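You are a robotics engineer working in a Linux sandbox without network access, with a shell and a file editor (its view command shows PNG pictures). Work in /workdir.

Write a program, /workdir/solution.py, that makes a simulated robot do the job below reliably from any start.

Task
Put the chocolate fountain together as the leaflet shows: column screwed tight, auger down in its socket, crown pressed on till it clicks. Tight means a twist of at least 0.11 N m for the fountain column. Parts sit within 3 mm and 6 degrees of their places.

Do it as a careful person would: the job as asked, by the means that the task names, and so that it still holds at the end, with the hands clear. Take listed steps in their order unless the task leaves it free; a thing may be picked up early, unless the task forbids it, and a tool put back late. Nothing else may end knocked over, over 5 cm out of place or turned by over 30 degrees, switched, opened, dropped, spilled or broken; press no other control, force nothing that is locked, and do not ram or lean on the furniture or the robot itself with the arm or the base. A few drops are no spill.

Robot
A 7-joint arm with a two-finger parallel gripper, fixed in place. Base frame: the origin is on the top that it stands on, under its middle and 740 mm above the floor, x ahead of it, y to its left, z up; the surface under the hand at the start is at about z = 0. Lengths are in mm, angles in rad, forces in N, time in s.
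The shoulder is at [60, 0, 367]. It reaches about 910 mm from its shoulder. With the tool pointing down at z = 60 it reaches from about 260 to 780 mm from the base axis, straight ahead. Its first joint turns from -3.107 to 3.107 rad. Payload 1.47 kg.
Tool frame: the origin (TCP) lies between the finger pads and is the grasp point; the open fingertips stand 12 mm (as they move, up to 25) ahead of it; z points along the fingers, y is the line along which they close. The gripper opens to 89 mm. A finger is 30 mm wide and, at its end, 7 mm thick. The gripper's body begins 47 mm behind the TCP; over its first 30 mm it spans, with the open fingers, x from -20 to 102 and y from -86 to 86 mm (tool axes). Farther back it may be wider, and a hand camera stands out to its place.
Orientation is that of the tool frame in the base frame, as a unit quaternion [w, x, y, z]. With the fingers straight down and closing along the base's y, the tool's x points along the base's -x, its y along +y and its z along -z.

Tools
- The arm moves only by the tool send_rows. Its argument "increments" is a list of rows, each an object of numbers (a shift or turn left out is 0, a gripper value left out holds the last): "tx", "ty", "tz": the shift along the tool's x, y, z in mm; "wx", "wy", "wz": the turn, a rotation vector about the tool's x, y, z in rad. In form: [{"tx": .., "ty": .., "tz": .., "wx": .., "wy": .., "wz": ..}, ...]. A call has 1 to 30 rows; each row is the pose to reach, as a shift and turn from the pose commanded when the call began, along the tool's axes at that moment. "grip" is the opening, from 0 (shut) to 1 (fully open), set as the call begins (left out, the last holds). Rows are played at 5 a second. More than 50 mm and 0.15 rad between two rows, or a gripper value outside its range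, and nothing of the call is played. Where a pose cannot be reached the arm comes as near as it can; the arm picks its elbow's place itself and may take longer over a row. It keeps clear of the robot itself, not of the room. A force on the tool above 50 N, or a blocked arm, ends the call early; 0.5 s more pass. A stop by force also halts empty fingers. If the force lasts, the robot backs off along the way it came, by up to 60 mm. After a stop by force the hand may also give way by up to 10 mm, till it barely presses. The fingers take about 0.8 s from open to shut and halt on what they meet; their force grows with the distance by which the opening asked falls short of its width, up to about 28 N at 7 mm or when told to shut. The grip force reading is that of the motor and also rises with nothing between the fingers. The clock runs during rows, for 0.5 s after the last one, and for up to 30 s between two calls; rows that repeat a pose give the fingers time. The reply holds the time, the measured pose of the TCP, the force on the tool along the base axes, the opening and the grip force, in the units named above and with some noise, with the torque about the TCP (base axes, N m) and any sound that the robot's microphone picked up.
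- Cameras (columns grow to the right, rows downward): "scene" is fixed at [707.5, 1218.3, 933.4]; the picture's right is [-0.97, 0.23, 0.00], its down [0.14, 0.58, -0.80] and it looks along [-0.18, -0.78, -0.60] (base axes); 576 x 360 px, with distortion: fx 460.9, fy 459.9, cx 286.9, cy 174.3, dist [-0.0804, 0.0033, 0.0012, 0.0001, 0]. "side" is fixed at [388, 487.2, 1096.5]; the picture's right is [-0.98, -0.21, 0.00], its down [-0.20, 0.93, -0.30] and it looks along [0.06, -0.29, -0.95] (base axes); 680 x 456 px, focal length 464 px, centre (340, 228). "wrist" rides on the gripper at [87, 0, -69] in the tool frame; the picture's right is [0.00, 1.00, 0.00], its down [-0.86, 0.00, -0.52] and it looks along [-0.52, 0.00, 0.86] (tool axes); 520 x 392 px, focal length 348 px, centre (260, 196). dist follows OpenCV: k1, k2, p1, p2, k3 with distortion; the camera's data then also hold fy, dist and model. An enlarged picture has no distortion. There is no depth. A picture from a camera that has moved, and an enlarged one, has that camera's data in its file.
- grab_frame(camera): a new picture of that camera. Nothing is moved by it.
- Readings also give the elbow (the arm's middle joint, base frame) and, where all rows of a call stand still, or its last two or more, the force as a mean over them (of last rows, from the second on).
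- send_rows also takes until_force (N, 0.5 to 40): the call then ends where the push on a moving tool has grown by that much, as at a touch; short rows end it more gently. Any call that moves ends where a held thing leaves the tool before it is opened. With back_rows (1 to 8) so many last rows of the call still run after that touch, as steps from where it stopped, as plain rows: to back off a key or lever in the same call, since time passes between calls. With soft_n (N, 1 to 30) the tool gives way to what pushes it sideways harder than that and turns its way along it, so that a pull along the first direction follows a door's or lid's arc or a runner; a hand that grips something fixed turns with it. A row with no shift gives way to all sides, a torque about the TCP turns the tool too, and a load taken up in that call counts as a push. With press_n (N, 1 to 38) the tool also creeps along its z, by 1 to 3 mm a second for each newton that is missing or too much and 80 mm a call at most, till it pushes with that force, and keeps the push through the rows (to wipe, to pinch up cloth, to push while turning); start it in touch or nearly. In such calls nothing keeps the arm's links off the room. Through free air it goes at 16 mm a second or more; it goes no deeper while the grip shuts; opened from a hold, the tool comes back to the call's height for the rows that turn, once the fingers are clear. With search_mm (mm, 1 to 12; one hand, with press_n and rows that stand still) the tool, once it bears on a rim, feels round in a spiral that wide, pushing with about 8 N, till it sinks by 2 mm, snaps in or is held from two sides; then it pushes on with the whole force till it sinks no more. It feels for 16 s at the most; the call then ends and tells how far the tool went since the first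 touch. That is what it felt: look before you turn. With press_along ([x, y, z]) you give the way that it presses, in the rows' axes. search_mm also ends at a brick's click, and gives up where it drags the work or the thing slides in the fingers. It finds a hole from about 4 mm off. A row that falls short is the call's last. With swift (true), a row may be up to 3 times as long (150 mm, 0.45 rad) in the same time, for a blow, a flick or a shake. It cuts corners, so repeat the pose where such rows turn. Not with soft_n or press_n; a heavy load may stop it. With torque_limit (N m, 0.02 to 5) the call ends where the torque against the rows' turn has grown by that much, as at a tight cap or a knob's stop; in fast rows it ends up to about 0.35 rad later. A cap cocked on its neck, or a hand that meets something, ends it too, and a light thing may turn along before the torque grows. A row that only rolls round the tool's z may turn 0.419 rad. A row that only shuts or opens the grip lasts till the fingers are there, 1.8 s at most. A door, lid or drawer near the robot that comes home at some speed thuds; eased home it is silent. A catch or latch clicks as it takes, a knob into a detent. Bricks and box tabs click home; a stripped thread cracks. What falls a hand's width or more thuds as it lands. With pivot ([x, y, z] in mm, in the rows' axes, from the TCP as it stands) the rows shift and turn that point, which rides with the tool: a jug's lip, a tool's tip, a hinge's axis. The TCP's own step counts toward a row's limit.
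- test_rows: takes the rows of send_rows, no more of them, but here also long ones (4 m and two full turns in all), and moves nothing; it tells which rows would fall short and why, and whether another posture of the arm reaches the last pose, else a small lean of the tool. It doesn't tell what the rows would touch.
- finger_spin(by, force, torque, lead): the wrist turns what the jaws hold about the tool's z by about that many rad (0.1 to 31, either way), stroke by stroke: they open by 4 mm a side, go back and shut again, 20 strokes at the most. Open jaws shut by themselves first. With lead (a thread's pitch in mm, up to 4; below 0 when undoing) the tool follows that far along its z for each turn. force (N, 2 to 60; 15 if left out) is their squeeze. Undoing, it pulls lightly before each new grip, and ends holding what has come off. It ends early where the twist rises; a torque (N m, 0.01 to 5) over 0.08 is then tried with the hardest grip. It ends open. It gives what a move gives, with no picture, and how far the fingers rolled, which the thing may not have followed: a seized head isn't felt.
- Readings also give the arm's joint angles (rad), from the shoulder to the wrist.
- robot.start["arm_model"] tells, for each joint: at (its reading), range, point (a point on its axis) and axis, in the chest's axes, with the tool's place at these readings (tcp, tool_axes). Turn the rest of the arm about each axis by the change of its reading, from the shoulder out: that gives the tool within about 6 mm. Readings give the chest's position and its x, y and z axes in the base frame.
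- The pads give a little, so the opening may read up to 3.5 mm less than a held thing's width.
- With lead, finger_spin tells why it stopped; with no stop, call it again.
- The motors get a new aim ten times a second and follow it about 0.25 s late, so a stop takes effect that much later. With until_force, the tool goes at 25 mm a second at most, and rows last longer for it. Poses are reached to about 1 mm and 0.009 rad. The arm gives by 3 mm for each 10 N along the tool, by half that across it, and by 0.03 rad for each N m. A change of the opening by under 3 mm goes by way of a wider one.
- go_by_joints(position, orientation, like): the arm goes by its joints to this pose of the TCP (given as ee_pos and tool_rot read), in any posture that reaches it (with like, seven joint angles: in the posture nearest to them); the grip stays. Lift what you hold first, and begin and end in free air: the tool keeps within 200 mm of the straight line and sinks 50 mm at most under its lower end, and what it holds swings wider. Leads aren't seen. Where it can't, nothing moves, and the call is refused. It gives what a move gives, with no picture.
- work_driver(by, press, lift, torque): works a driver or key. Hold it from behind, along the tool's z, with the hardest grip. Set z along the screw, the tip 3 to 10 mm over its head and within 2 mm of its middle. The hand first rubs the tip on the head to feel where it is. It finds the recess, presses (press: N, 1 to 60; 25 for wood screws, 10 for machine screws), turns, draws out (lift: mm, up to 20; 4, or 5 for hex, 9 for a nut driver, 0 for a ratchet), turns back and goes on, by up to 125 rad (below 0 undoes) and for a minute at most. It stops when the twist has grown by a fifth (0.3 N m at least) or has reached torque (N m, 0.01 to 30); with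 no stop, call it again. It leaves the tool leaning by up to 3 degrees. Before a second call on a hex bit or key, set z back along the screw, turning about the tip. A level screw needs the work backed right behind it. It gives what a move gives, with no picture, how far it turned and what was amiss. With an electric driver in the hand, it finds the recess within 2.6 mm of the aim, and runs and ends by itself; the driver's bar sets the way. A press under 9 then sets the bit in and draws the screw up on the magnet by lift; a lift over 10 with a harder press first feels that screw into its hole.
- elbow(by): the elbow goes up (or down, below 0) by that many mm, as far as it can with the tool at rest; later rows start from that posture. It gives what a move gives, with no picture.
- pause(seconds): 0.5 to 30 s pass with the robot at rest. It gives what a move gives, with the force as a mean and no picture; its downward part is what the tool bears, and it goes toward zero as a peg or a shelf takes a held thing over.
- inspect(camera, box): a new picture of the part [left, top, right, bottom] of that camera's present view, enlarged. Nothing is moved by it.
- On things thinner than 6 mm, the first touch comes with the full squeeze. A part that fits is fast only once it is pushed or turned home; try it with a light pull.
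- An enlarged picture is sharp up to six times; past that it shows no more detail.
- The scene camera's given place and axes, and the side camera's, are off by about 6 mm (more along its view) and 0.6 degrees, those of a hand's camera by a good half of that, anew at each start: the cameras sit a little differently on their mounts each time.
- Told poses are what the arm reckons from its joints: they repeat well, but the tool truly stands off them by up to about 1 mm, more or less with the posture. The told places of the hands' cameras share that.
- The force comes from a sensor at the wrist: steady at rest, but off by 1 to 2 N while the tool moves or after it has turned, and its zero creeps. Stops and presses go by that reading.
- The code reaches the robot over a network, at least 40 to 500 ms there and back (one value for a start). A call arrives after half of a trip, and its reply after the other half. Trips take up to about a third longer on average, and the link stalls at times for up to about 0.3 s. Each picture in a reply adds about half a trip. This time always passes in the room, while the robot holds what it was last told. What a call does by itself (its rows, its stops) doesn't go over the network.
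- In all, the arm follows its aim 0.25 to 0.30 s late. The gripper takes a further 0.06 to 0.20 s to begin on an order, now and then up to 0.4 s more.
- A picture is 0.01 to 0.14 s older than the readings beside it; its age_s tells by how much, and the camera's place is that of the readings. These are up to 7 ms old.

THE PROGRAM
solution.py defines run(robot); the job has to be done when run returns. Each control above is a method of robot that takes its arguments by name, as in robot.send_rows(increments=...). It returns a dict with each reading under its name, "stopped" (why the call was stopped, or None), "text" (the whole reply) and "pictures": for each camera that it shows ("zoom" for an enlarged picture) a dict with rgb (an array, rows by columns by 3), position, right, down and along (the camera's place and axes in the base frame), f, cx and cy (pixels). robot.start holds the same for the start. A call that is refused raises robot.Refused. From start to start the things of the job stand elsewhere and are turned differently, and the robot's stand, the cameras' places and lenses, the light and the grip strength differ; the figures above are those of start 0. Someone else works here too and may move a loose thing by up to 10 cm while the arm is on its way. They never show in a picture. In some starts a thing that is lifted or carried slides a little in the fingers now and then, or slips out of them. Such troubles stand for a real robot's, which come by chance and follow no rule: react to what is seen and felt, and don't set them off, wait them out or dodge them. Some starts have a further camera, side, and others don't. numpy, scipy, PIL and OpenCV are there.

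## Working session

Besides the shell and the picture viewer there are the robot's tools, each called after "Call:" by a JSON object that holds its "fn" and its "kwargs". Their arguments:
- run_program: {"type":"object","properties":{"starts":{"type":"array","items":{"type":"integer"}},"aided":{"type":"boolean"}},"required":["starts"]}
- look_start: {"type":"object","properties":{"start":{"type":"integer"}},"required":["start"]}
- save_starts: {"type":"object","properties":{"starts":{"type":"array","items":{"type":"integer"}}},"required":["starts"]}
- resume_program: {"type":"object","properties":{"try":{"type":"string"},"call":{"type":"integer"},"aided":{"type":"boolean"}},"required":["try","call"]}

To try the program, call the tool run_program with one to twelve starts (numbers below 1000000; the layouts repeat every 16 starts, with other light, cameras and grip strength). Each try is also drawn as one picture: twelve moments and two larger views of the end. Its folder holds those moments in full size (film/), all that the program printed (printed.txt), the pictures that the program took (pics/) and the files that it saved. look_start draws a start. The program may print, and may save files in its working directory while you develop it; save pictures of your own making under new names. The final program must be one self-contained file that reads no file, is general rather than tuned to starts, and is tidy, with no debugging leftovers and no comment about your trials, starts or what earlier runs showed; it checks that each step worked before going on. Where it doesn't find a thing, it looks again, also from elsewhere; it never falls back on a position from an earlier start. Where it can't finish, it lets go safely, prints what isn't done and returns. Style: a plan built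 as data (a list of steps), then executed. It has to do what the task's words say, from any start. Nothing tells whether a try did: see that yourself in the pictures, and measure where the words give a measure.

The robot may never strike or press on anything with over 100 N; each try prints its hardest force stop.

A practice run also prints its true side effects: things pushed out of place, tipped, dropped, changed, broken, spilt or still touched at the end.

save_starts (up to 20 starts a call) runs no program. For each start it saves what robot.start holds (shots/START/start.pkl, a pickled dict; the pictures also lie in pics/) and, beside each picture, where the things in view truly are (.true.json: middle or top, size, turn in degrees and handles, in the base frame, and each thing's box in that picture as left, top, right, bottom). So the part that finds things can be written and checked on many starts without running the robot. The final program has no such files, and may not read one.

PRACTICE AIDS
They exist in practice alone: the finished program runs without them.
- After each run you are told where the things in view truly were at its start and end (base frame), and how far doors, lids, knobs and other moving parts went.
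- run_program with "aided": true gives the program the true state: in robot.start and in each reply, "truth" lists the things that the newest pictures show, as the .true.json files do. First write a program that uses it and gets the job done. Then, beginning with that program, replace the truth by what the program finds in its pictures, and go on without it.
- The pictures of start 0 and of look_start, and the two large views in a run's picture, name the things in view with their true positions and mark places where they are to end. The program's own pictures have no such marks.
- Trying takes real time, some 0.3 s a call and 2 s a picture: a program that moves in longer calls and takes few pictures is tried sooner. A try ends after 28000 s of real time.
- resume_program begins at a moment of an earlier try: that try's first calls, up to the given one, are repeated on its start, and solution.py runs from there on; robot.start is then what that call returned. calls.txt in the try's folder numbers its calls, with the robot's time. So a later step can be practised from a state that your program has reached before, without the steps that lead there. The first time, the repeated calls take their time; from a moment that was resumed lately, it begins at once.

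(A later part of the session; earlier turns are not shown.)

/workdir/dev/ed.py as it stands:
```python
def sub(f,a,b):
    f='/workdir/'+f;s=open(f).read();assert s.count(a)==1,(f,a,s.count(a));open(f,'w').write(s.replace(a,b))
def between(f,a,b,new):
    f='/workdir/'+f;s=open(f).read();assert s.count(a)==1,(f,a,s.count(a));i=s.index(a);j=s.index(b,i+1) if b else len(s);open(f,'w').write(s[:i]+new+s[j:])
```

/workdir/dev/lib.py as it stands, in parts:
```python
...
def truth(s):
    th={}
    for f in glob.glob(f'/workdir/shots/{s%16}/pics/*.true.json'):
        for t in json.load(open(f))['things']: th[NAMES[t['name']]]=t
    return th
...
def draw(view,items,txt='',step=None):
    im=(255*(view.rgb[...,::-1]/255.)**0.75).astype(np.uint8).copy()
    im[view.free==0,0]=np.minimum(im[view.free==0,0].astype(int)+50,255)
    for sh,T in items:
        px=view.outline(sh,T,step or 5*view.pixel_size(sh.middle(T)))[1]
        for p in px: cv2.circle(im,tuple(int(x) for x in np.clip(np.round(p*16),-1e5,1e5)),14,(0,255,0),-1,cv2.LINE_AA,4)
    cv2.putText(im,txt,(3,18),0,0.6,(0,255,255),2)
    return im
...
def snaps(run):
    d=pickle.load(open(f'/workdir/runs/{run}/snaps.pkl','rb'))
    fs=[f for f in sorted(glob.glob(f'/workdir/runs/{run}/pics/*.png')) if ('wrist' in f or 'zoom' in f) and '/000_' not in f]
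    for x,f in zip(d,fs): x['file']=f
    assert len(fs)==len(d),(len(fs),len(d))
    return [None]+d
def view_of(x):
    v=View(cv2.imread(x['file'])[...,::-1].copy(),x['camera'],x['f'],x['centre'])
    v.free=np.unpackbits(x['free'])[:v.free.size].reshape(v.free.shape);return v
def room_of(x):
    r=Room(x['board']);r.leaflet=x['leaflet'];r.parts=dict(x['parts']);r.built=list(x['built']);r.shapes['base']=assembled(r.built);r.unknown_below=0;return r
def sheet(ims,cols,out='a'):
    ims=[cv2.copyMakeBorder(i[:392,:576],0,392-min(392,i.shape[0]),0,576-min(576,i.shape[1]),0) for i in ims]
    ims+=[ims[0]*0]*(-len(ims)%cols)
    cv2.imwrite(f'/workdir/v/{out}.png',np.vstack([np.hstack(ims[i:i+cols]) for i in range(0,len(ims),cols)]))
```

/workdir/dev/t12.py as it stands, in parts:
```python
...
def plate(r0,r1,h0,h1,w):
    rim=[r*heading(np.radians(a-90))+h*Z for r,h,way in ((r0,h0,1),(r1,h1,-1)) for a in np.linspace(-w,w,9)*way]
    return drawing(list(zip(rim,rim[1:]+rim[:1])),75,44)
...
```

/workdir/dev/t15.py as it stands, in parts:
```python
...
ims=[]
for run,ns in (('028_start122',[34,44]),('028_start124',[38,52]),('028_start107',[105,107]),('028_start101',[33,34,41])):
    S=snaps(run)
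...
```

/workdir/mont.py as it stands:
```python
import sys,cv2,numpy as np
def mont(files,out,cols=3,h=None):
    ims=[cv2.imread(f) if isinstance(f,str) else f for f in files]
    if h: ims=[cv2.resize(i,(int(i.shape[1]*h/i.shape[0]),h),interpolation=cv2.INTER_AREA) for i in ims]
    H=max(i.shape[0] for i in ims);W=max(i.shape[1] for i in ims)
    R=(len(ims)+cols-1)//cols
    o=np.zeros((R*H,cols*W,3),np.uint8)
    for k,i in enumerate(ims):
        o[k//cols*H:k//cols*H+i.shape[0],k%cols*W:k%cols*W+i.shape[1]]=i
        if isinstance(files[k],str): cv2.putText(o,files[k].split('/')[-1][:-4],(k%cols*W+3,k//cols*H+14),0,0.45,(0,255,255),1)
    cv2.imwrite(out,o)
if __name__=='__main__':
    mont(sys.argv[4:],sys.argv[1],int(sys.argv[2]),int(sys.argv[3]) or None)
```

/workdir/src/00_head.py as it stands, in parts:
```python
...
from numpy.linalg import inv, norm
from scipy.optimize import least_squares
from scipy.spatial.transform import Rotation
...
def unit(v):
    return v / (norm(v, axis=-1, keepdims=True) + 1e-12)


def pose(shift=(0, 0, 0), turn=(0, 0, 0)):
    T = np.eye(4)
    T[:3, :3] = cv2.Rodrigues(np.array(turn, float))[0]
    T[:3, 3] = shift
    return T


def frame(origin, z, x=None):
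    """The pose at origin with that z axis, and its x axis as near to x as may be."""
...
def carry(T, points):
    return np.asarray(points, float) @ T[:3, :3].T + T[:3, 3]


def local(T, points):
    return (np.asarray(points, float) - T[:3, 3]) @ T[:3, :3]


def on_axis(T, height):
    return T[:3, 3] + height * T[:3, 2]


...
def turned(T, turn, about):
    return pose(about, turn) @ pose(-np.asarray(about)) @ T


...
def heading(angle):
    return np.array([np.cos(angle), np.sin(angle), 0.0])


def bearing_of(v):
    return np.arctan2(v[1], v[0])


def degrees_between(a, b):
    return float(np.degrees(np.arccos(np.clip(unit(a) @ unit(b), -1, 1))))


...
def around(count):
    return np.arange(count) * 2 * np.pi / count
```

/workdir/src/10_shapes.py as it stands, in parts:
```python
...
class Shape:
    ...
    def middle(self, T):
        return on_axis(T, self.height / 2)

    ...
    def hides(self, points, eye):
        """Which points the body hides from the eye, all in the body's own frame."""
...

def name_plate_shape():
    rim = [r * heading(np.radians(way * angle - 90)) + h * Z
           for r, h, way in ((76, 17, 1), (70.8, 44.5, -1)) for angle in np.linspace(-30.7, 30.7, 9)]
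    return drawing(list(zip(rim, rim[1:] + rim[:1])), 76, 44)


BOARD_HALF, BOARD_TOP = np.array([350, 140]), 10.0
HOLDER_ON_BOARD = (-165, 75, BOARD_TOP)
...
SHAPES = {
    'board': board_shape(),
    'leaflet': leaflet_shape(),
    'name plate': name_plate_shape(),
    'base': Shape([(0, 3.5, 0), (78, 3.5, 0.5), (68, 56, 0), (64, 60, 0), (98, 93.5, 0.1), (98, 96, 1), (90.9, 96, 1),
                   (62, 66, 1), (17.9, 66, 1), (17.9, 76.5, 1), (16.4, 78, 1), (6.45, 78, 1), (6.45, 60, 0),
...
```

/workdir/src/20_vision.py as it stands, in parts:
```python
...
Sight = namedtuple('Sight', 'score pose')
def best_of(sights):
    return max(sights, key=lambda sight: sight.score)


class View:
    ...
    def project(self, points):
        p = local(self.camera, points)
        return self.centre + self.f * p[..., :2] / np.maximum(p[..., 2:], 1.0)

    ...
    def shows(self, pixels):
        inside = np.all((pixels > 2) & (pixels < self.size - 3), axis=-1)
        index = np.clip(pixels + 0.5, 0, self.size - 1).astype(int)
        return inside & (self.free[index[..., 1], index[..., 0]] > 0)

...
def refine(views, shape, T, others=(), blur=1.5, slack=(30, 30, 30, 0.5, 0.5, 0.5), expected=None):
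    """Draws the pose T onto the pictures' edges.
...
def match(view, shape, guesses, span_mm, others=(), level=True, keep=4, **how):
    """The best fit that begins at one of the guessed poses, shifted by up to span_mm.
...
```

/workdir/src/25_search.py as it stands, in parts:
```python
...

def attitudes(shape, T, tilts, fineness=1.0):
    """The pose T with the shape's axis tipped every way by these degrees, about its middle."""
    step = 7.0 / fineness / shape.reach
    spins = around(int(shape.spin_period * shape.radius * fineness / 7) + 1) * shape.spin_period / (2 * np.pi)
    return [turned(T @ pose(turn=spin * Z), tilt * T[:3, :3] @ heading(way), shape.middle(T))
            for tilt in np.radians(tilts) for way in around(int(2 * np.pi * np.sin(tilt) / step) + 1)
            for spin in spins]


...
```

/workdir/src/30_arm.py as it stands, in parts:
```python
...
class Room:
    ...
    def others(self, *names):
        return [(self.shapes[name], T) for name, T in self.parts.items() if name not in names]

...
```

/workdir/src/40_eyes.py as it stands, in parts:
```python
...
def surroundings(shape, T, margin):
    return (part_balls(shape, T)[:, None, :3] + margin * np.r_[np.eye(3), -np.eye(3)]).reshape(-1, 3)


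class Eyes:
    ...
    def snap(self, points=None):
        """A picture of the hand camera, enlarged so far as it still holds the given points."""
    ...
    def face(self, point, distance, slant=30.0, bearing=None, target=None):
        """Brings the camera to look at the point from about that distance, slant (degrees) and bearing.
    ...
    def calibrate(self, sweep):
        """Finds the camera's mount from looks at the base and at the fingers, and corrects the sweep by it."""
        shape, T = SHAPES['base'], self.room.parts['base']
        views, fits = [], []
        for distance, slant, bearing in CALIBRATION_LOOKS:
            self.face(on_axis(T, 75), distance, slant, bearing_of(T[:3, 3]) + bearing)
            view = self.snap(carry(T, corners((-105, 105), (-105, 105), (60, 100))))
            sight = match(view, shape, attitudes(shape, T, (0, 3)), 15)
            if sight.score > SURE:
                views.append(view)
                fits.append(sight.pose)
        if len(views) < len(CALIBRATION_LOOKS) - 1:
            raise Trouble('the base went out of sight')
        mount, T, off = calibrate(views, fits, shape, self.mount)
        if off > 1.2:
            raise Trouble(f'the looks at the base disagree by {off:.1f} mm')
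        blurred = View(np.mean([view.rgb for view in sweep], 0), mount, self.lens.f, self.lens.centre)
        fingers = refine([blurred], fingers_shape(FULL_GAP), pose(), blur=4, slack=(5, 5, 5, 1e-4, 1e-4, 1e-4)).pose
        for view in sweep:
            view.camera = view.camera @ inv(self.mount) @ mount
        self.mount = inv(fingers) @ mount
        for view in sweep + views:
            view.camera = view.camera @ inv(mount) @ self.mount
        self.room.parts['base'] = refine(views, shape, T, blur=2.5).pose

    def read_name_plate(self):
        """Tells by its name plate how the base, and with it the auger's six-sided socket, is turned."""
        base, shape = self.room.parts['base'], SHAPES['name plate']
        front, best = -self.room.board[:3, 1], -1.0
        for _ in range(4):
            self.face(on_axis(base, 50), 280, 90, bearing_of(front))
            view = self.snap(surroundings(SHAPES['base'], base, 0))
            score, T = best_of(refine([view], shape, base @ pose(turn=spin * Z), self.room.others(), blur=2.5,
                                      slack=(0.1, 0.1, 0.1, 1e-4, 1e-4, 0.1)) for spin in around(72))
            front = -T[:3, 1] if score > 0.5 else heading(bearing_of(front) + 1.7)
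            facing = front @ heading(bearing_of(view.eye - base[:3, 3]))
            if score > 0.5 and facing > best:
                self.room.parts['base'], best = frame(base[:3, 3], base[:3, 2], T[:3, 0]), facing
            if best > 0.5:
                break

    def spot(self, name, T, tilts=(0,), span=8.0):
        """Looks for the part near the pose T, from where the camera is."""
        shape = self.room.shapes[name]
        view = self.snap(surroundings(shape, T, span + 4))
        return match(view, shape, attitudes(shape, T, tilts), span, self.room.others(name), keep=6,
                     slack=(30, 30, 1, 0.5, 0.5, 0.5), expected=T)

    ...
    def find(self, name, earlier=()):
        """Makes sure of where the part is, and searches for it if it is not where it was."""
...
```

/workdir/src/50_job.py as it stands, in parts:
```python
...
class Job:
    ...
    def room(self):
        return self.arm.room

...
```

```bash
cd /workdir && tail -c +29001 src/50_job.py; cat src/60_plan.py; cat dev/x_log.py dev/lib.py dev/t18.py dev/ed.py dev/build.sh
```

```text
# ---------------------------------------------------------------- the plan

Step = namedtuple('Step', 'words action arguments')

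PLAN = [
    Step('find the parts', Job.survey, ()),
    Step('set the column on the base', Job.place, ('column',)),
    Step('screw the column tight', Job.screw, ('column',)),
    Step('lower the auger into its socket', Job.place, ('auger',)),
    Step('put on the large tier', Job.place, ('large tier',)),
    Step('put on the medium tier', Job.place, ('medium tier',)),
    Step('put on the small tier', Job.place, ('small tier',)),
    Step('set the crown on the column', Job.place, ('crown',)),
    Step('press the crown till it clicks', Job.press, ('crown',)),
    Step('put on the auger guide', Job.place, ('guide',)),
    Step('take the hand away', Job.withdraw, ()),
]
ATTEMPTS = 10


def carried_out(job, step):
    for _ in range(ATTEMPTS):
        try:
            step.action(job, *step.arguments)
            return True
        except Trouble as trouble:
            print(f'Trying to {step.words}: {trouble}.')
    return False


def run(robot):
    job = Job(robot)
    for number, step in enumerate(PLAN):
        if not carried_out(job, step):
            carried_out(job, PLAN[-1])
            print('Not done:', '; '.join(left.words for left in PLAN[number:-1]) or step.words)
            return
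    print('The fountain is put together.')


# ---- dev logging
import pickle,time,os,traceback
np.set_printoptions(suppress=True,linewidth=200,precision=1)
_L=open('log.txt','w');_S={'n':0,'arm':None,'view':None}
def _log(*a):
    print('%6.1f'%_S['arm'].reading['time_s'],*a,file=_L,flush=True)
def _desc(T,sh=None): return f"{(sh.middle(T) if sh else T[:3,3])} ax{(np.degrees(T[:2,2]))} t{degrees_between(T[:3,2],Z):.1f} yaw{np.degrees(bearing_of(T[:3,0])):.0f}"
def _wrap(cls,name,after=None,before=None):
    f=getattr(cls,name)
    def g(self,*a,**k):
        b=before(self,*a,**k) if before else None
        try: r=f(self,*a,**k)
        except Trouble as e:
            if not getattr(e,'seen',0): e.seen=1;_log('!!',name,e)
            raise
        if after: after(self,r,b,*a,**k)
        return r
    setattr(cls,name,g)
def _call(self,r,b,c,**k):
    _S['arm']=self;_S['calls']=_S.get('calls',0)+1
    extra=[l for l in r['text'].split('\n') if l and ':' not in l and c not in('inspect','grab_frame')]
    if c=='go_by_joints' and np.abs(self.joints-k['like']).max()>0.05: _log('  joints off',(self.joints-k['like']).round(2).tolist())
    if r.get('stopped') or r.get('heard') or extra or 'search_mm' in k: _log('  call',_S['calls'],c,str(r.get('stopped')).replace('the force on the tool changed by as much as was asked','TOUCH').split('; the comm')[0],r.get('heard'),extra,r.get('ee_pos'),'F',r.get('wrist_force'),'M',r.get('moment'),'gap',r.get('finger_gap'),r.get('fingers rolled',''))
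_wrap(Arm,'call',_call)
def _snap(self,v,b,points=None):
    _S['n']+=1;os.makedirs('d',exist_ok=True);room=self.room;arm=self.arm
    _S.setdefault('all',[]).append(dict(jpg=cv2.imencode('.png',v.rgb)[1],camera=v.camera.copy(),f=v.f,centre=v.centre,free=np.packbits(v.free),tcp=arm.tcp,gap=arm.gap,q=arm.joints,held=arm.held,grip=arm.grip and tuple(arm.grip),in_hand=arm.in_hand,parts=dict(room.parts),built=list(room.built),board=room.board,leaflet=room.leaflet,mount=self.mount,call=_S['calls']))
    d=_S['all'][-1];d['size']=v.size;del d['jpg']
    pickle.dump(_S['all'],open('snaps.pkl','wb'))
_wrap(Eyes,'snap',_snap)
_m=match
def match(*a,**k):
    s=_m(*a,**k);_S.setdefault('sc',[]).append(round(float(s.score),2));return s
_r=refine
def refine(*a,**k):
    s=_r(*a,**k);_S['rs']=round(float(s.score),2);return s
_se=search
def search(views,name,tilts,*a):
    t=time.process_time();r=_se(views,name,tilts,*a);_log(' search',name,tilts,len(views),[(round(float(s.score),2),SHAPES[name].middle(s.pose).round()) for s in r[:2]],'%.0fs'%(time.process_time()-t));return r
_wrap(Eyes,'spot',lambda s,r,b,n,T,*a,**k:_log(f' spot#{_S["n"]}',n,'%.2f'%r.score,_desc(r.pose,SHAPES[n]),'d',SHAPES[n].middle(r.pose)-SHAPES[n].middle(T)))
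_wrap(Eyes,'calibrate',lambda s,r,b,*a:_log(' calib',_S['sc'][-6:],s.mount[:3,3]-CAMERA_MOUNT[:3,3],_desc(s.room.parts['base'])))
_wrap(Eyes,'check_hand',lambda s,r,b:_log(f' hand#{_S["n"]}',r,_S['sc'][-1],_S['rs'],'d',s.arm.in_hand[:3,3]-b[:3,3],np.degrees(turn_of(s.arm.in_hand@inv(b))),'y%.1f'%s.arm.in_hand[1,3],'gap',s.arm.gap),lambda s:s.arm.in_hand)
_wrap(Eyes,'check_fountain',lambda s,r,b:_log(f' fount#{_S["n"]}',r,_S['rs'],'d',s.room.parts['base'][:3,3]-b[:3,3]),lambda s:s.room.parts['base'])
_wrap(Eyes,'measure',lambda s,r,b,n,*a,**k:_log(f' measure#{_S["n"]}',n,r,_S['sc'][-4:],_S['rs'],_desc(pose(-SHAPES[n].height/2*Z)@inv(s.room.seat(n))@s.room.parts[n],SHAPES[n]),'base',_desc(s.room.parts['base'])))
_wrap(Eyes,'read_name_plate',lambda s,r,b:_log(f' plate#{_S["n"]}',_desc(s.room.parts['base'])))
_wrap(Job,'pick',lambda s,r,b,n:_log(' picked',n,r,'lean %.0f'%np.degrees(np.arctan2(-s.arm.in_hand[0,2],-s.arm.in_hand[2,2])),'gap',s.arm.gap))
_wrap(Job,'lower',lambda s,r,b,*a:_log(' lower',a,r,'%.1f'%s.above_seat()))
_wrap(Job,'set_down',lambda s,r,n:_log(' set_down',n,_desc(s.room.parts[n],SHAPES[n])),lambda s:s.arm.held)
_co=carried_out
def carried_out(job,step):
    _S['arm']=job.arm;_log('==',step.words,'call',_S.get('calls',0))
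    try: return _co(job,step)
    except Exception: _log(traceback.format_exc());raise
import sys,glob,pickle,json,time,os
os.environ['OPENBLAS_NUM_THREADS']='1'
sys.path[:0]=['/workdir','/workdir/dev']
for _f in sorted(glob.glob('/workdir/src/[0-8]*.py')): exec(compile(open(_f).read(),_f,'exec'))
from mont import mont
np.set_printoptions(suppress=True,linewidth=170,precision=2)
NAMES={'fountain base':'base','fountain column':'column','fountain auger':'auger','large fountain tier':'large tier','medium fountain tier':'medium tier','small fountain tier':'small tier','fountain crown':'crown','auger guide':'guide','red work board':'board','chocolate fountain leaflet':'leaflet'}
def truth(s):
    th={}
    for f in glob.glob(f'/workdir/shots/{s%16}/pics/*.true.json'):
        for t in json.load(open(f))['things']: th[NAMES[t['name']]]=t
    return th
def true_board(s):
    T=truth(s)
    if 'board' in T: t=T['board'];return pose(np.r_[t['centre'][:2],0],np.radians(t['yaw'])*Z)
    t=T['auger'];return pose(np.r_[t['centre'][:2],0],np.radians(t['yaw'])*Z)@pose([165,-75,0])
def draw(view,items,txt='',step=None):
    im=(255*(view.rgb[...,::-1]/255.)**0.75).astype(np.uint8).copy()
    im[view.free==0,0]=np.minimum(im[view.free==0,0].astype(int)+50,255)
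    for sh,T in items:
        px=view.outline(sh,T,step or 5*view.pixel_size(sh.middle(T)))[1]
        for p in px: cv2.circle(im,tuple(int(x) for x in np.clip(np.round(p*16),-1e5,1e5)),14,(0,255,0),-1,cv2.LINE_AA,4)
    cv2.putText(im,txt,(3,18),0,0.6,(0,255,255),2)
    return im
def load(f,key='views'):
    d=pickle.load(open('/workdir/runs/'+f,'rb'));vs=[]
    for x in (d[key] if isinstance(d,dict) else d):
        v=View.__new__(View);v.tint=0;v.__dict__.update(x);vs.append(v)
    return d,vs
def snaps(run):
    d=pickle.load(open(f'/workdir/runs/{run}/snaps.pkl','rb'))
    fs=[f for f in sorted(glob.glob(f'/workdir/runs/{run}/pics/*.png')) if ('wrist' in f or 'zoom' in f) and '/000_' not in f]
    for x,f in zip(d,fs): x['file']=f
    assert len(fs)==len(d),(len(fs),len(d))
    return [None]+d
def view_of(x):
    v=View(cv2.imread(x['file'])[...,::-1].copy(),x['camera'],x['f'],x['centre'])
    v.free=np.unpackbits(x['free'])[:v.free.size].reshape(v.free.shape);return v
def room_of(x):
    r=Room(x['board']);r.leaflet=x['leaflet'];r.parts=dict(x['parts']);r.built=list(x['built']);r.shapes['base']=assembled(r.built);r.unknown_below=0;return r
def sheet(ims,cols,out='a'):
    ims=[cv2.copyMakeBorder(i[:392,:576],0,392-min(392,i.shape[0]),0,576-min(576,i.shape[1]),0) for i in ims]
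    ims+=[ims[0]*0]*(-len(ims)%cols)
    cv2.imwrite(f'/workdir/v/{out}.png',np.vstack([np.hstack(ims[i:i+cols]) for i in range(0,len(ims),cols)]))
from lib import *
import re
ims=[]
for run in sorted(glob.glob('../runs/02[78]_*')):
    run=run.split('/')[-1];L=open(f'../runs/{run}/log.txt').read();S=snaps(run);o=''
    t=truth(int(run.split('start')[1]))['base'];shape=SHAPES['name plate']
    for m in re.finditer(r'#(\d+)[^#]*plate#(\d+)',L):
      for n in range(max(int(m[1])+1,int(m[2])-3),int(m[2])+1):
        x=S[n];v=view_of(x);r=room_of(x);base=r.parts['base']
        ss=[refine([v],shape,base@pose(turn=spin*Z),r.others(),blur=2.5,slack=(0.1,0.1,0.1,1e-4,1e-4,0.1)) for spin in around(72)]
        e=lambda s:(np.degrees(bearing_of(s.pose[:3,0]))-t['yaw']+180)%360-180
        b=best_of(ss);g=best_of([s for s in ss if abs(e(s))<8]);w=best_of([s for s in ss if abs(e(s))>12])
        o+=f' | #{n} true {g.score:.2f} e{e(g):.0f} wrong {w.score:.2f} e{e(w):.0f} az{degrees_between(-g.pose[:3,1],(v.eye-base[:3,3])*[1,1,0]):.0f}'
        if '122' in run and len(ims)<3: ims.append(draw(v,[(shape,g.pose)],str(n)))
    print(run[4:],o)
sheet(ims,3)
def sub(f,a,b):
    f='/workdir/'+f;s=open(f).read();assert s.count(a)==1,(f,a,s.count(a));open(f,'w').write(s.replace(a,b))
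def between(f,a,b,new):
    f='/workdir/'+f;s=open(f).read();assert s.count(a)==1,(f,a,s.count(a));i=s.index(a);j=s.index(b,i+1) if b else len(s);open(f,'w').write(s[:i]+new+s[j:])
#!/bin/bash
cd /workdir; cat src/[0-8]*.py "$@" > solution.py
```

```bash
cd /workdir/dev && cat > t19.py <<'EOF'
from lib import *
import re
ims=[];rows=[]
def strip(v,base,others):
    a=around(180)
    pts=np.array([[ (78-(h-3.5)*10/52.5+0.8)*heading(x)+h*Z for x in a] for h in np.arange(8,54,2.)])
    w=carry(base,pts);px=v.project(w)
    g=cv2.remap(cv2.GaussianBlur(np.log(v.rgb.mean(2).astype(np.float32)+10),(0,0),1.5),px.astype(np.float32),None,cv2.INTER_LINEAR)
    seen=v.shows(px)
    for o,T in others: seen&=~o.hides(local(T,w.reshape(-1,3)),local(T,v.eye)).reshape(seen.shape)
    return g,seen
for run in sorted(glob.glob('../runs/02[78]_*')):
    run=run.split('/')[-1];L=open(f'../runs/{run}/log.txt').read();S=snaps(run);o=''
    t=truth(int(run.split('start')[1]))['base'];shape=SHAPES['name plate']
    for m in re.finditer(r'#(\d+)[^#]*plate#(\d+)',L):
      for n in range(max(int(m[1])+1,int(m[2])-3),int(m[2])+1):
        x=S[n];v=view_of(x);r=room_of(x);base=r.parts['base']
        base=frame(base[:3,3],base[:3,2],heading(np.radians(t['yaw']-270)))
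        g,seen=strip(v,base,r.others())
        im=np.dstack([np.clip((g-2.5)*85,0,255).astype(np.uint8)]*3);im[~seen]=(120,0,0)
        im=cv2.resize(im[::-1],None,fx=2,fy=3,interpolation=cv2.INTER_NEAREST);cv2.putText(im,run[9:]+' '+str(n),(2,14),0,0.4,(0,255,255))
        rows.append(cv2.copyMakeBorder(im,1,1,1,1,0))
rows+=[rows[0]*0]*(-len(rows)%3)
cv2.imwrite('../v/a.png',np.vstack([np.hstack(rows[i:i+3]) for i in range(0,len(rows),3)]))
EOF
python3 t19.py
```

```text
(no output)
```

View /workdir/v/a.png

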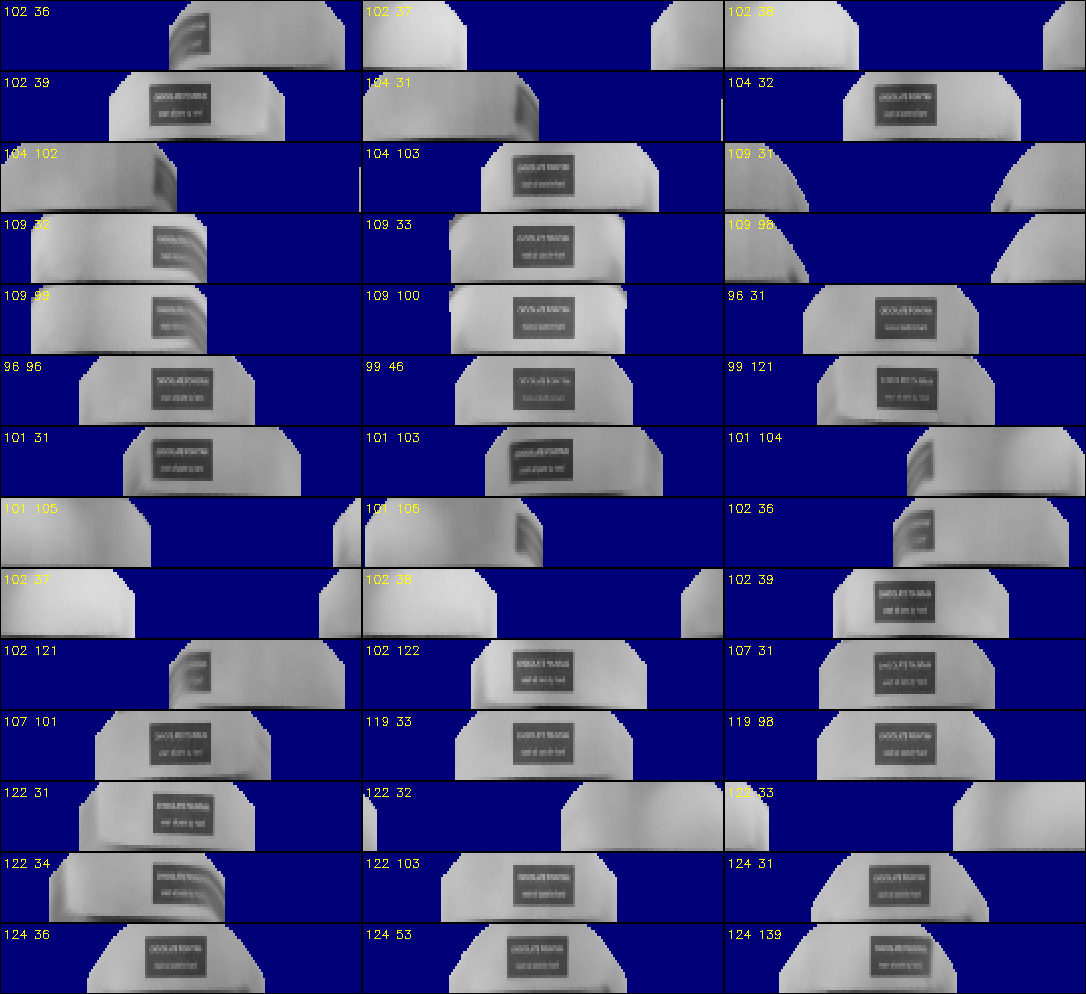

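```bash
cd /workdir/dev && cat > e.py <<'EOF'
from ed import *
between('src/10_shapes.py','def name_plate_shape','BOARD_HALF, BOARD_TOP =','')
sub('src/10_shapes.py',"    'name plate': name_plate_shape(),\n","")
sub('src/25_search.py','def attitudes(','''def find_name_plate(view, room):
    """The base's pose, turned to suit its dark name plate. The score is the share of the plate that shows."""
    base, width = room.parts['base'], 61
    belt = carry(base, [[(79.2 - 0.19 * h) * heading(angle) + h * Z for angle in around(360)] for h in range(20, 33, 2)])
    seen = view.shows(view.project(belt)).all(0)
    for shape, T in room.others():
        seen &= ~shape.hides(local(T, belt[-1]), local(T, view.eye))
    seen &= (unit(belt[0] - base[:3, 3]) * unit((view.eye - belt[0]) * [1, 1, 0])).sum(1) > 0.2
    if not seen.any():
        return Sight(0.0, base)
    grey = np.log(cv2.blur(view.rgb.mean(2), (3, 3)) + 10)
    light = cv2.remap(grey, view.project(belt).astype(np.float32), None, cv2.INTER_LINEAR).mean(0)
    dark = seen * np.clip((np.percentile(light[seen], 70) - light - 0.33) / 0.2, -1, 1)
    scores = sum(np.roll(dark, step - width // 2) for step in range(width)) / width
    return Sight(scores.max(), base @ pose(turn=np.radians(scores.argmax() + 90) * Z))


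def attitudes(''')
EOF
python3 e.py; cat > t18.py <<'EOF'
from lib import *
import re
for run in sorted(glob.glob('../runs/02[6-9]_*')):
    run=run.split('/')[-1];L=open(f'../runs/{run}/log.txt').read();S=snaps(run);o=''
    t=truth(int(run.split('start')[1]))['base']
    for m in re.finditer(r'#(\d+)[^#]*plate#(\d+)',L):
      for n in range(max(int(m[1])+1,int(m[2])-3),int(m[2])+1):
        x=S[n];v=view_of(x);r=room_of(x);base=r.parts['base']
        s=find_name_plate(v,r)
        e=(np.degrees(bearing_of(s.pose[:3,0]))-t['yaw']+180)%360-180
        o+=f' | #{n} {s.score:.2f} e{e:.0f}'
    print(run[4:],o)
EOF
python3 t18.py
```

```text
start103 
start106 
start108 
start98 
start102  | #36 0.21 e-3 | #37 0.69 e160 | #38 0.42 e165 | #39 1.00 e-2
start104  | #31 0.00 e-4 | #32 1.00 e-1 | #102 0.03 e-20 | #103 1.00 e-1
start109  | #31 0.00 e-93 | #32 0.36 e2 | #33 1.00 e-1 | #98 0.00 e-94 | #99 0.38 e1 | #100 1.00 e-0
start119 
start96  | #31 1.00 e0 | #96 1.00 e0
start99  | #46 1.00 e0 | #121 1.00 e1
start101  | #31 1.00 e0 | #103 0.97 e-1 | #104 0.00 e-179 | #105 0.05 e-58 | #106 0.00 e90
start102  | #36 0.21 e-2 | #37 0.42 e165 | #38 0.42 e165 | #39 1.00 e-1 | #121 0.23 e-2 | #122 1.00 e-1
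start107  | #31 1.00 e-1 | #101 1.00 e-2
start119  | #33 1.00 e-1 | #98 1.00 e-1
start122  | #31 1.00 e1 | #32 0.00 e-135 | #33 0.00 e-135 | #34 0.72 e1 | #103 1.00 e-0
start124  | #31 1.00 e-6 | #36 1.00 e-6 | #53 1.00 e-6 | #139 1.00 e-5
```

```bash
cd /workdir/dev && cat > e.py <<'EOF'
from ed import *
sub('src/25_search.py',"""    dark = seen * np.clip((np.percentile(light[seen], 70) - light - 0.33) / 0.2, -1, 1)
""","""    bare = grey_closing(np.where(seen, light, light[seen].max()), width + 10, mode='wrap')
    dark = seen * np.clip((bare - light - 0.55) / 0.25, -1, 1)
""")
sub('src/00_head.py',"from scipy.optimize","from scipy.ndimage import grey_closing\nfrom scipy.optimize")
EOF
python3 e.py; python3 t18.py; cat t17.py t16.py fake.py
```

```text
start103 
start106 
start108 
start98 
start102  | #36 0.21 e-3 | #37 0.00 e-45 | #38 0.08 e153 | #39 1.00 e-2
start104  | #31 0.00 e-4 | #32 1.00 e0 | #102 0.00 e90 | #103 1.00 e-0
start109  | #31 0.00 e-93 | #32 0.36 e2 | #33 0.99 e-1 | #98 0.00 e-94 | #99 0.38 e1 | #100 1.00 e-0
start119 
start96  | #31 1.00 e0 | #96 0.99 e0
start99  | #46 1.00 e0 | #121 1.00 e1
start101  | #31 0.98 e0 | #103 0.96 e-1 | #104 0.00 e-179 | #105 0.00 e90 | #106 0.00 e90
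start102  | #36 0.20 e-2 | #37 0.07 e153 | #38 0.08 e154 | #39 1.00 e-1 | #121 0.23 e-2 | #122 0.98 e-1
start107  | #31 0.99 e-1 | #101 0.96 e-2
start119  | #33 0.99 e-1 | #98 1.00 e-1
start122  | #31 0.99 e1 | #32 0.00 e-135 | #33 0.00 e-135 | #34 0.72 e1 | #103 0.98 e-0
start124  | #31 0.99 e-6 | #36 0.91 e-6 | #53 0.99 e-6 | #139 1.00 e-5
from fake import *
import re
# replay the in-hand checks of a run
for run in sys.argv[1:]:
    L=open(f'../runs/{run}/log.txt').read();S=snaps(run);cur=None;last=None
    for m in re.finditer(r'(picked)|hand#(\d+) (.*)',L):
        if m[1]: cur=None;continue
        n=int(m[2]);x=S[n];x['grip']=None
        f=Fake(0);job=Job(f);a=job.arm;a.room=room_of(x);a.held=x['held'];job.eyes.mount=x['mount']
        q=Rotation.from_matrix(x['tcp'][:3,:3]).as_quat();a.reading=dict(ee_pos=x['tcp'][:3,3],tool_rot=[q[3],*q[:3]],finger_gap=x['gap'])
        first=cur is None
        a.in_hand=b=x['in_hand'] if cur is None else cur
        job.eyes.snap=lambda *_:view_of(x)
        import lib;sc=[];_r=lib.refine
        def rf(*a,**k): s=_r(*a,**k);sc.append(s.score);return s
        lib.refine=rf;ok=job.eyes.check_hand();lib.refine=_r;cur=a.in_hand
        sh=SHAPES[a.held];d=sh.middle(cur)-sh.middle(b);w=np.degrees(turn_of(cur@inv(b)))
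        if first or norm(d)>0.35 or norm(w)>0.7 or sc[-1]<0.45: print(run[4:],n,a.held,ok,np.array([max(sc[:-2]),*sc[-2:]]),d,w.round(1))
from lib import *
import re
ims=[]
for run in sorted(glob.glob('../runs/02[1-6]_*')):
    run=run.split('/')[-1]
    try: L=open(f'../runs/{run}/log.txt').read();S=snaps(run)
    except Exception as e: continue
    ns=[int(n) for n in re.findall(r'spot#(\d+) auger',L)][:3]
    t=truth(int(run.split('start')[1]))['auger'];sh=SHAPES['auger'];o=''
    for n in ns:
        x=S[n];v=view_of(x);r=room_of(x)
        s=match(v,sh,attitudes(sh,x['parts']['auger'],(0,)),8,r.others('auger'),keep=6,slack=(30,30,1,.5,.5,.5))
        e=(np.degrees(bearing_of(s.pose[:3,0]))-t['yaw']+180)%360-180
        o+=f' | {s.score:.2f} e{e:4.0f} z{sh.middle(s.pose)[2]:.1f} sl{degrees_between(v.eye-on_axis(s.pose,166),Z):.0f} az{(np.degrees(bearing_of(v.eye-s.pose[:3,3]))-t["yaw"])%360:4.0f}'
        if run in('026_start106','026_start98'): ims.append(draw(v,[],run[4:]+' %d'%n))
    print(run,o)
sheet(ims,3)
from lib import *
class Fake:
    class Refused(Exception):pass
    def __init__(s,n):
        s.start=pickle.load(open(f'/workdir/shots/{n}/start.pkl','rb'));s.k=Kinematics(s.start);s.q=np.array(s.start['joint angles']);s.gap=89.;s.width=0;s.calls=0
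        s.start.update(s.reply())
    def reply(s):
        T=s.k.tcp(s.q)[0];x,y,z,w=Rotation.from_matrix(T[:3,:3]).as_quat();s.calls+=1
        return {'ee_pos':T[:3,3].tolist(),'tool_rot':[w,x,y,z],'joint angles':s.q.tolist(),'finger_gap':s.gap,'stopped':None,'wrist_force':[0,0,0],'mean force':[0,0,0],'truth':[],'text':''}
    def go_by_joints(s,position,orientation,like): s.q=np.array(like);return s.reply()
    def pause(s,seconds): return s.reply()
    def grab_frame(s,camera): return s.reply()
    def send_rows(s,increments,grip=None,**k):
        if grip is not None:s.gap=max(grip*89,s.width if grip==0 else 0)
        T0=s.k.tcp(s.q)[0]
        for r in increments:
            T=T0@pose([r.get(a,0) for a in('tx','ty','tz')],[r.get(a,0) for a in('wx','wy','wz')])
            q,ok=s.k.solve(T[None],s.q[None]);s.q=q[0]
        return s.reply()
def why(arm,paths,hand,skip=()):
    paths=np.array(paths);q=None
    for k in range(paths.shape[1]):
        q,ok=arm.model.solve(paths[:,k],q);g=arm.model.clearance(q,arm.room,hand,skip)
        print(k,' '.join('%3d'%x if o else '  -' for x,o in zip(g,ok)))
    return q
def job_at(run,n):
    x=snaps(run)[n];s=int(run.split('start')[1]);f=Fake(s%16);f.q=x['q'];f.gap=x['gap'];job=Job(f);a=job.arm
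    a.reading=f.reply();a.room=room_of(x);a.held=x['held'];a.in_hand=x['in_hand'];job.eyes.mount=x['mount'];a.grip=x.get('grip') and Grip(*x['grip'])
    return job
```

```bash
cd /workdir/dev && cat > e.py <<'EOF'
from ed import *
between('src/40_eyes.py','    def read_name_plate','    def spot(','''    def read_name_plate(self):
        """Tells by its name plate how the base, and with it the auger's six-sided socket, is turned."""
        base, best = self.room.parts['base'], 0.0
        bearing = bearing_of(-base[:3, 1])
        for _ in range(5):
            self.face(on_axis(base, 50), 280, 90, bearing)
            score, T = find_name_plate(self.snap(surroundings(SHAPES['base'], base, 0)), self.room)
            bearing = bearing_of(-T[:3, 1]) if score > 0.15 else bearing + 2.2
            if score > max(best, 0.15):
                self.room.parts['base'], best = T, score
            if best > 0.7:
                break

''')
sub('src/40_eyes.py',"""        self.room.parts['base'] = refine(views, shape, T, blur=2.5).pose
""","""        T = refine(views, shape, T, blur=2.5).pose
        self.room.parts['base'] = frame(T[:3, 3], T[:3, 2], self.room.board[:3, 0])
""")
EOF
python3 e.py; cat > t16.py <<'EOF'
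from lib import *
import re
ims=[]
for run in sorted(glob.glob('../runs/02[5-9]_*')):
    run=run.split('/')[-1]
    try: L=open(f'../runs/{run}/log.txt').read();S=snaps(run)
    except Exception as e: continue
    pre=L[:L.find('picked auger')]
    ns=[int(n) for n in re.findall(r'spot#(\d+) auger',pre)][-3:]
    if len(ns)<3: continue
    t=truth(int(run.split('start')[1]))['auger'];sh=SHAPES['auger'];o='';vs=[];ss=[]
    err=lambda s:(np.degrees(bearing_of(s.pose[:3,0]))-t['yaw']+180)%360-180
    for n in ns:
        x=S[n];v=view_of(x);r=room_of(x);vs.append(v)
        s=match(v,sh,attitudes(sh,x['parts']['auger'],(0,)),8,r.others('auger'),keep=6,slack=(30,30,1,.5,.5,.5),expected=x['parts']['auger']);ss.append(s)
        o+=f' | {s.score:.2f} e{err(s):4.0f} z{sh.middle(s.pose)[2]:.1f} sl{degrees_between(v.eye-on_axis(s.pose,166),Z):.0f} az{(np.degrees(bearing_of(v.eye-s.pose[:3,3]))-t["yaw"])%360:4.0f}'
        if run in('028_start102','028_start107'): ims.append(draw(v,[],run[4:]+' %d'%n))
    j=best_of(refine(vs,sh,s.pose,r.others('auger'),blur=2.5) for s in ss)
    print(run[4:],o,f' joint {j.score:.2f} e{err(j):.0f} z{sh.middle(j.pose)[2]:.1f}',t['centre'][2])
sheet(ims,3)
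EOF
python3 t16.py
```

```text
start1  | 0.60 e   2 z110.4 sl54 az 269 | 0.61 e  -2 z110.2 sl27 az 219 | 0.55 e   6 z110.0 sl40 az 219  joint 0.47 e-3 z111.1 110.0
start14  | 0.59 e   0 z110.1 sl54 az 270 | 0.65 e  -0 z109.5 sl27 az 269 | 0.63 e   1 z109.6 sl39 az 267  joint 0.49 e1 z109.7 110.0
start4  | 0.65 e   1 z109.7 sl54 az 240 | 0.63 e   1 z109.3 sl26 az 197 | 0.57 e  -0 z109.9 sl40 az 197  joint 0.54 e-1 z109.9 110.0
start9  | 0.61 e   1 z110.2 sl54 az 270 | 0.62 e  -0 z109.7 sl26 az 232 | 0.52 e -15 z109.5 sl39 az 232  joint 0.58 e-0 z110.8 110.0
start106  | 0.68 e   1 z110.0 sl54 az  15 | 0.49 e  -5 z109.3 sl8 az 152 | 0.53 e  -8 z108.7 sl22 az 154  joint 0.52 e2 z109.3 110.0
start108  | 0.55 e   2 z109.8 sl54 az 240 | 0.60 e  -0 z110.3 sl46 az 226 | 0.55 e   0 z110.1 sl60 az 226  joint 0.55 e-0 z110.3 110.0
start98  | 0.54 e  21 z110.7 sl54 az 345 | 0.63 e   1 z110.5 sl45 az   5 | 0.53 e   1 z109.9 sl56 az   6  joint 0.54 e0 z110.2 110.0
start102  | 0.54 e   2 z110.1 sl54 az 313 | 0.53 e   1 z110.2 sl45 az 302 | 0.52 e   1 z109.8 sl59 az 303  joint 0.42 e1 z110.6 110.0
start104  | 0.65 e   0 z110.2 sl54 az   0 | 0.49 e -26 z110.2 sl7 az 144 | 0.47 e  14 z109.7 sl20 az 149  joint 0.50 e-1 z109.6 110.0
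start109  | 0.60 e   9 z109.5 sl54 az 300 | 0.54 e  -6 z109.0 sl9 az 163 | 0.53 e   6 z109.2 sl22 az 161  joint 0.51 e-1 z110.4 110.0
start96  | 0.55 e   1 z109.9 sl54 az 255 | 0.65 e   2 z110.4 sl45 az 212 | 0.58 e   0 z110.1 sl58 az 212  joint 0.57 e-1 z110.2 110.0
start99  | 0.60 e   2 z110.1 sl54 az 300 | 0.62 e   0 z110.2 sl46 az 302 | 0.60 e   1 z110.2 sl59 az 302  joint 0.56 e1 z110.3 110.0
start101  | 0.52 e   1 z110.1 sl54 az 330 | 0.54 e   9 z110.2 sl46 az 359 | 0.46 e  15 z109.6 sl58 az 360  joint 0.48 e11 z109.7 110.0
start102  | 0.54 e   2 z110.0 sl54 az 313 | 0.54 e   1 z110.0 sl45 az 302 | 0.50 e   1 z109.8 sl59 az 303  joint 0.53 e1 z109.9 110.0
start107  | 0.53 e   2 z110.9 sl54 az 301 | 0.59 e   4 z111.2 sl44 az 302 | 0.55 e   1 z112.0 sl57 az 302  joint 0.52 e3 z111.9 110.0
start119  | 0.56 e   2 z110.0 sl54 az 300 | 0.45 e -22 z109.9 sl7 az 146 | 0.50 e  -0 z109.4 sl21 az 150  joint 0.40 e4 z110.2 110.0
start122  | 0.51 e   2 z110.0 sl54 az 285 | 0.49 e  21 z109.6 sl7 az 150 | 0.44 e  -6 z109.5 sl22 az 150  joint 0.42 e-0 z110.6 110.0
start124  | 0.56 e   1 z109.8 sl54 az 300 | 0.53 e   7 z109.2 sl45 az 301 | 0.54 e   1 z109.1 sl59 az 301  joint 0.53 e1 z109.2 110.0
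```

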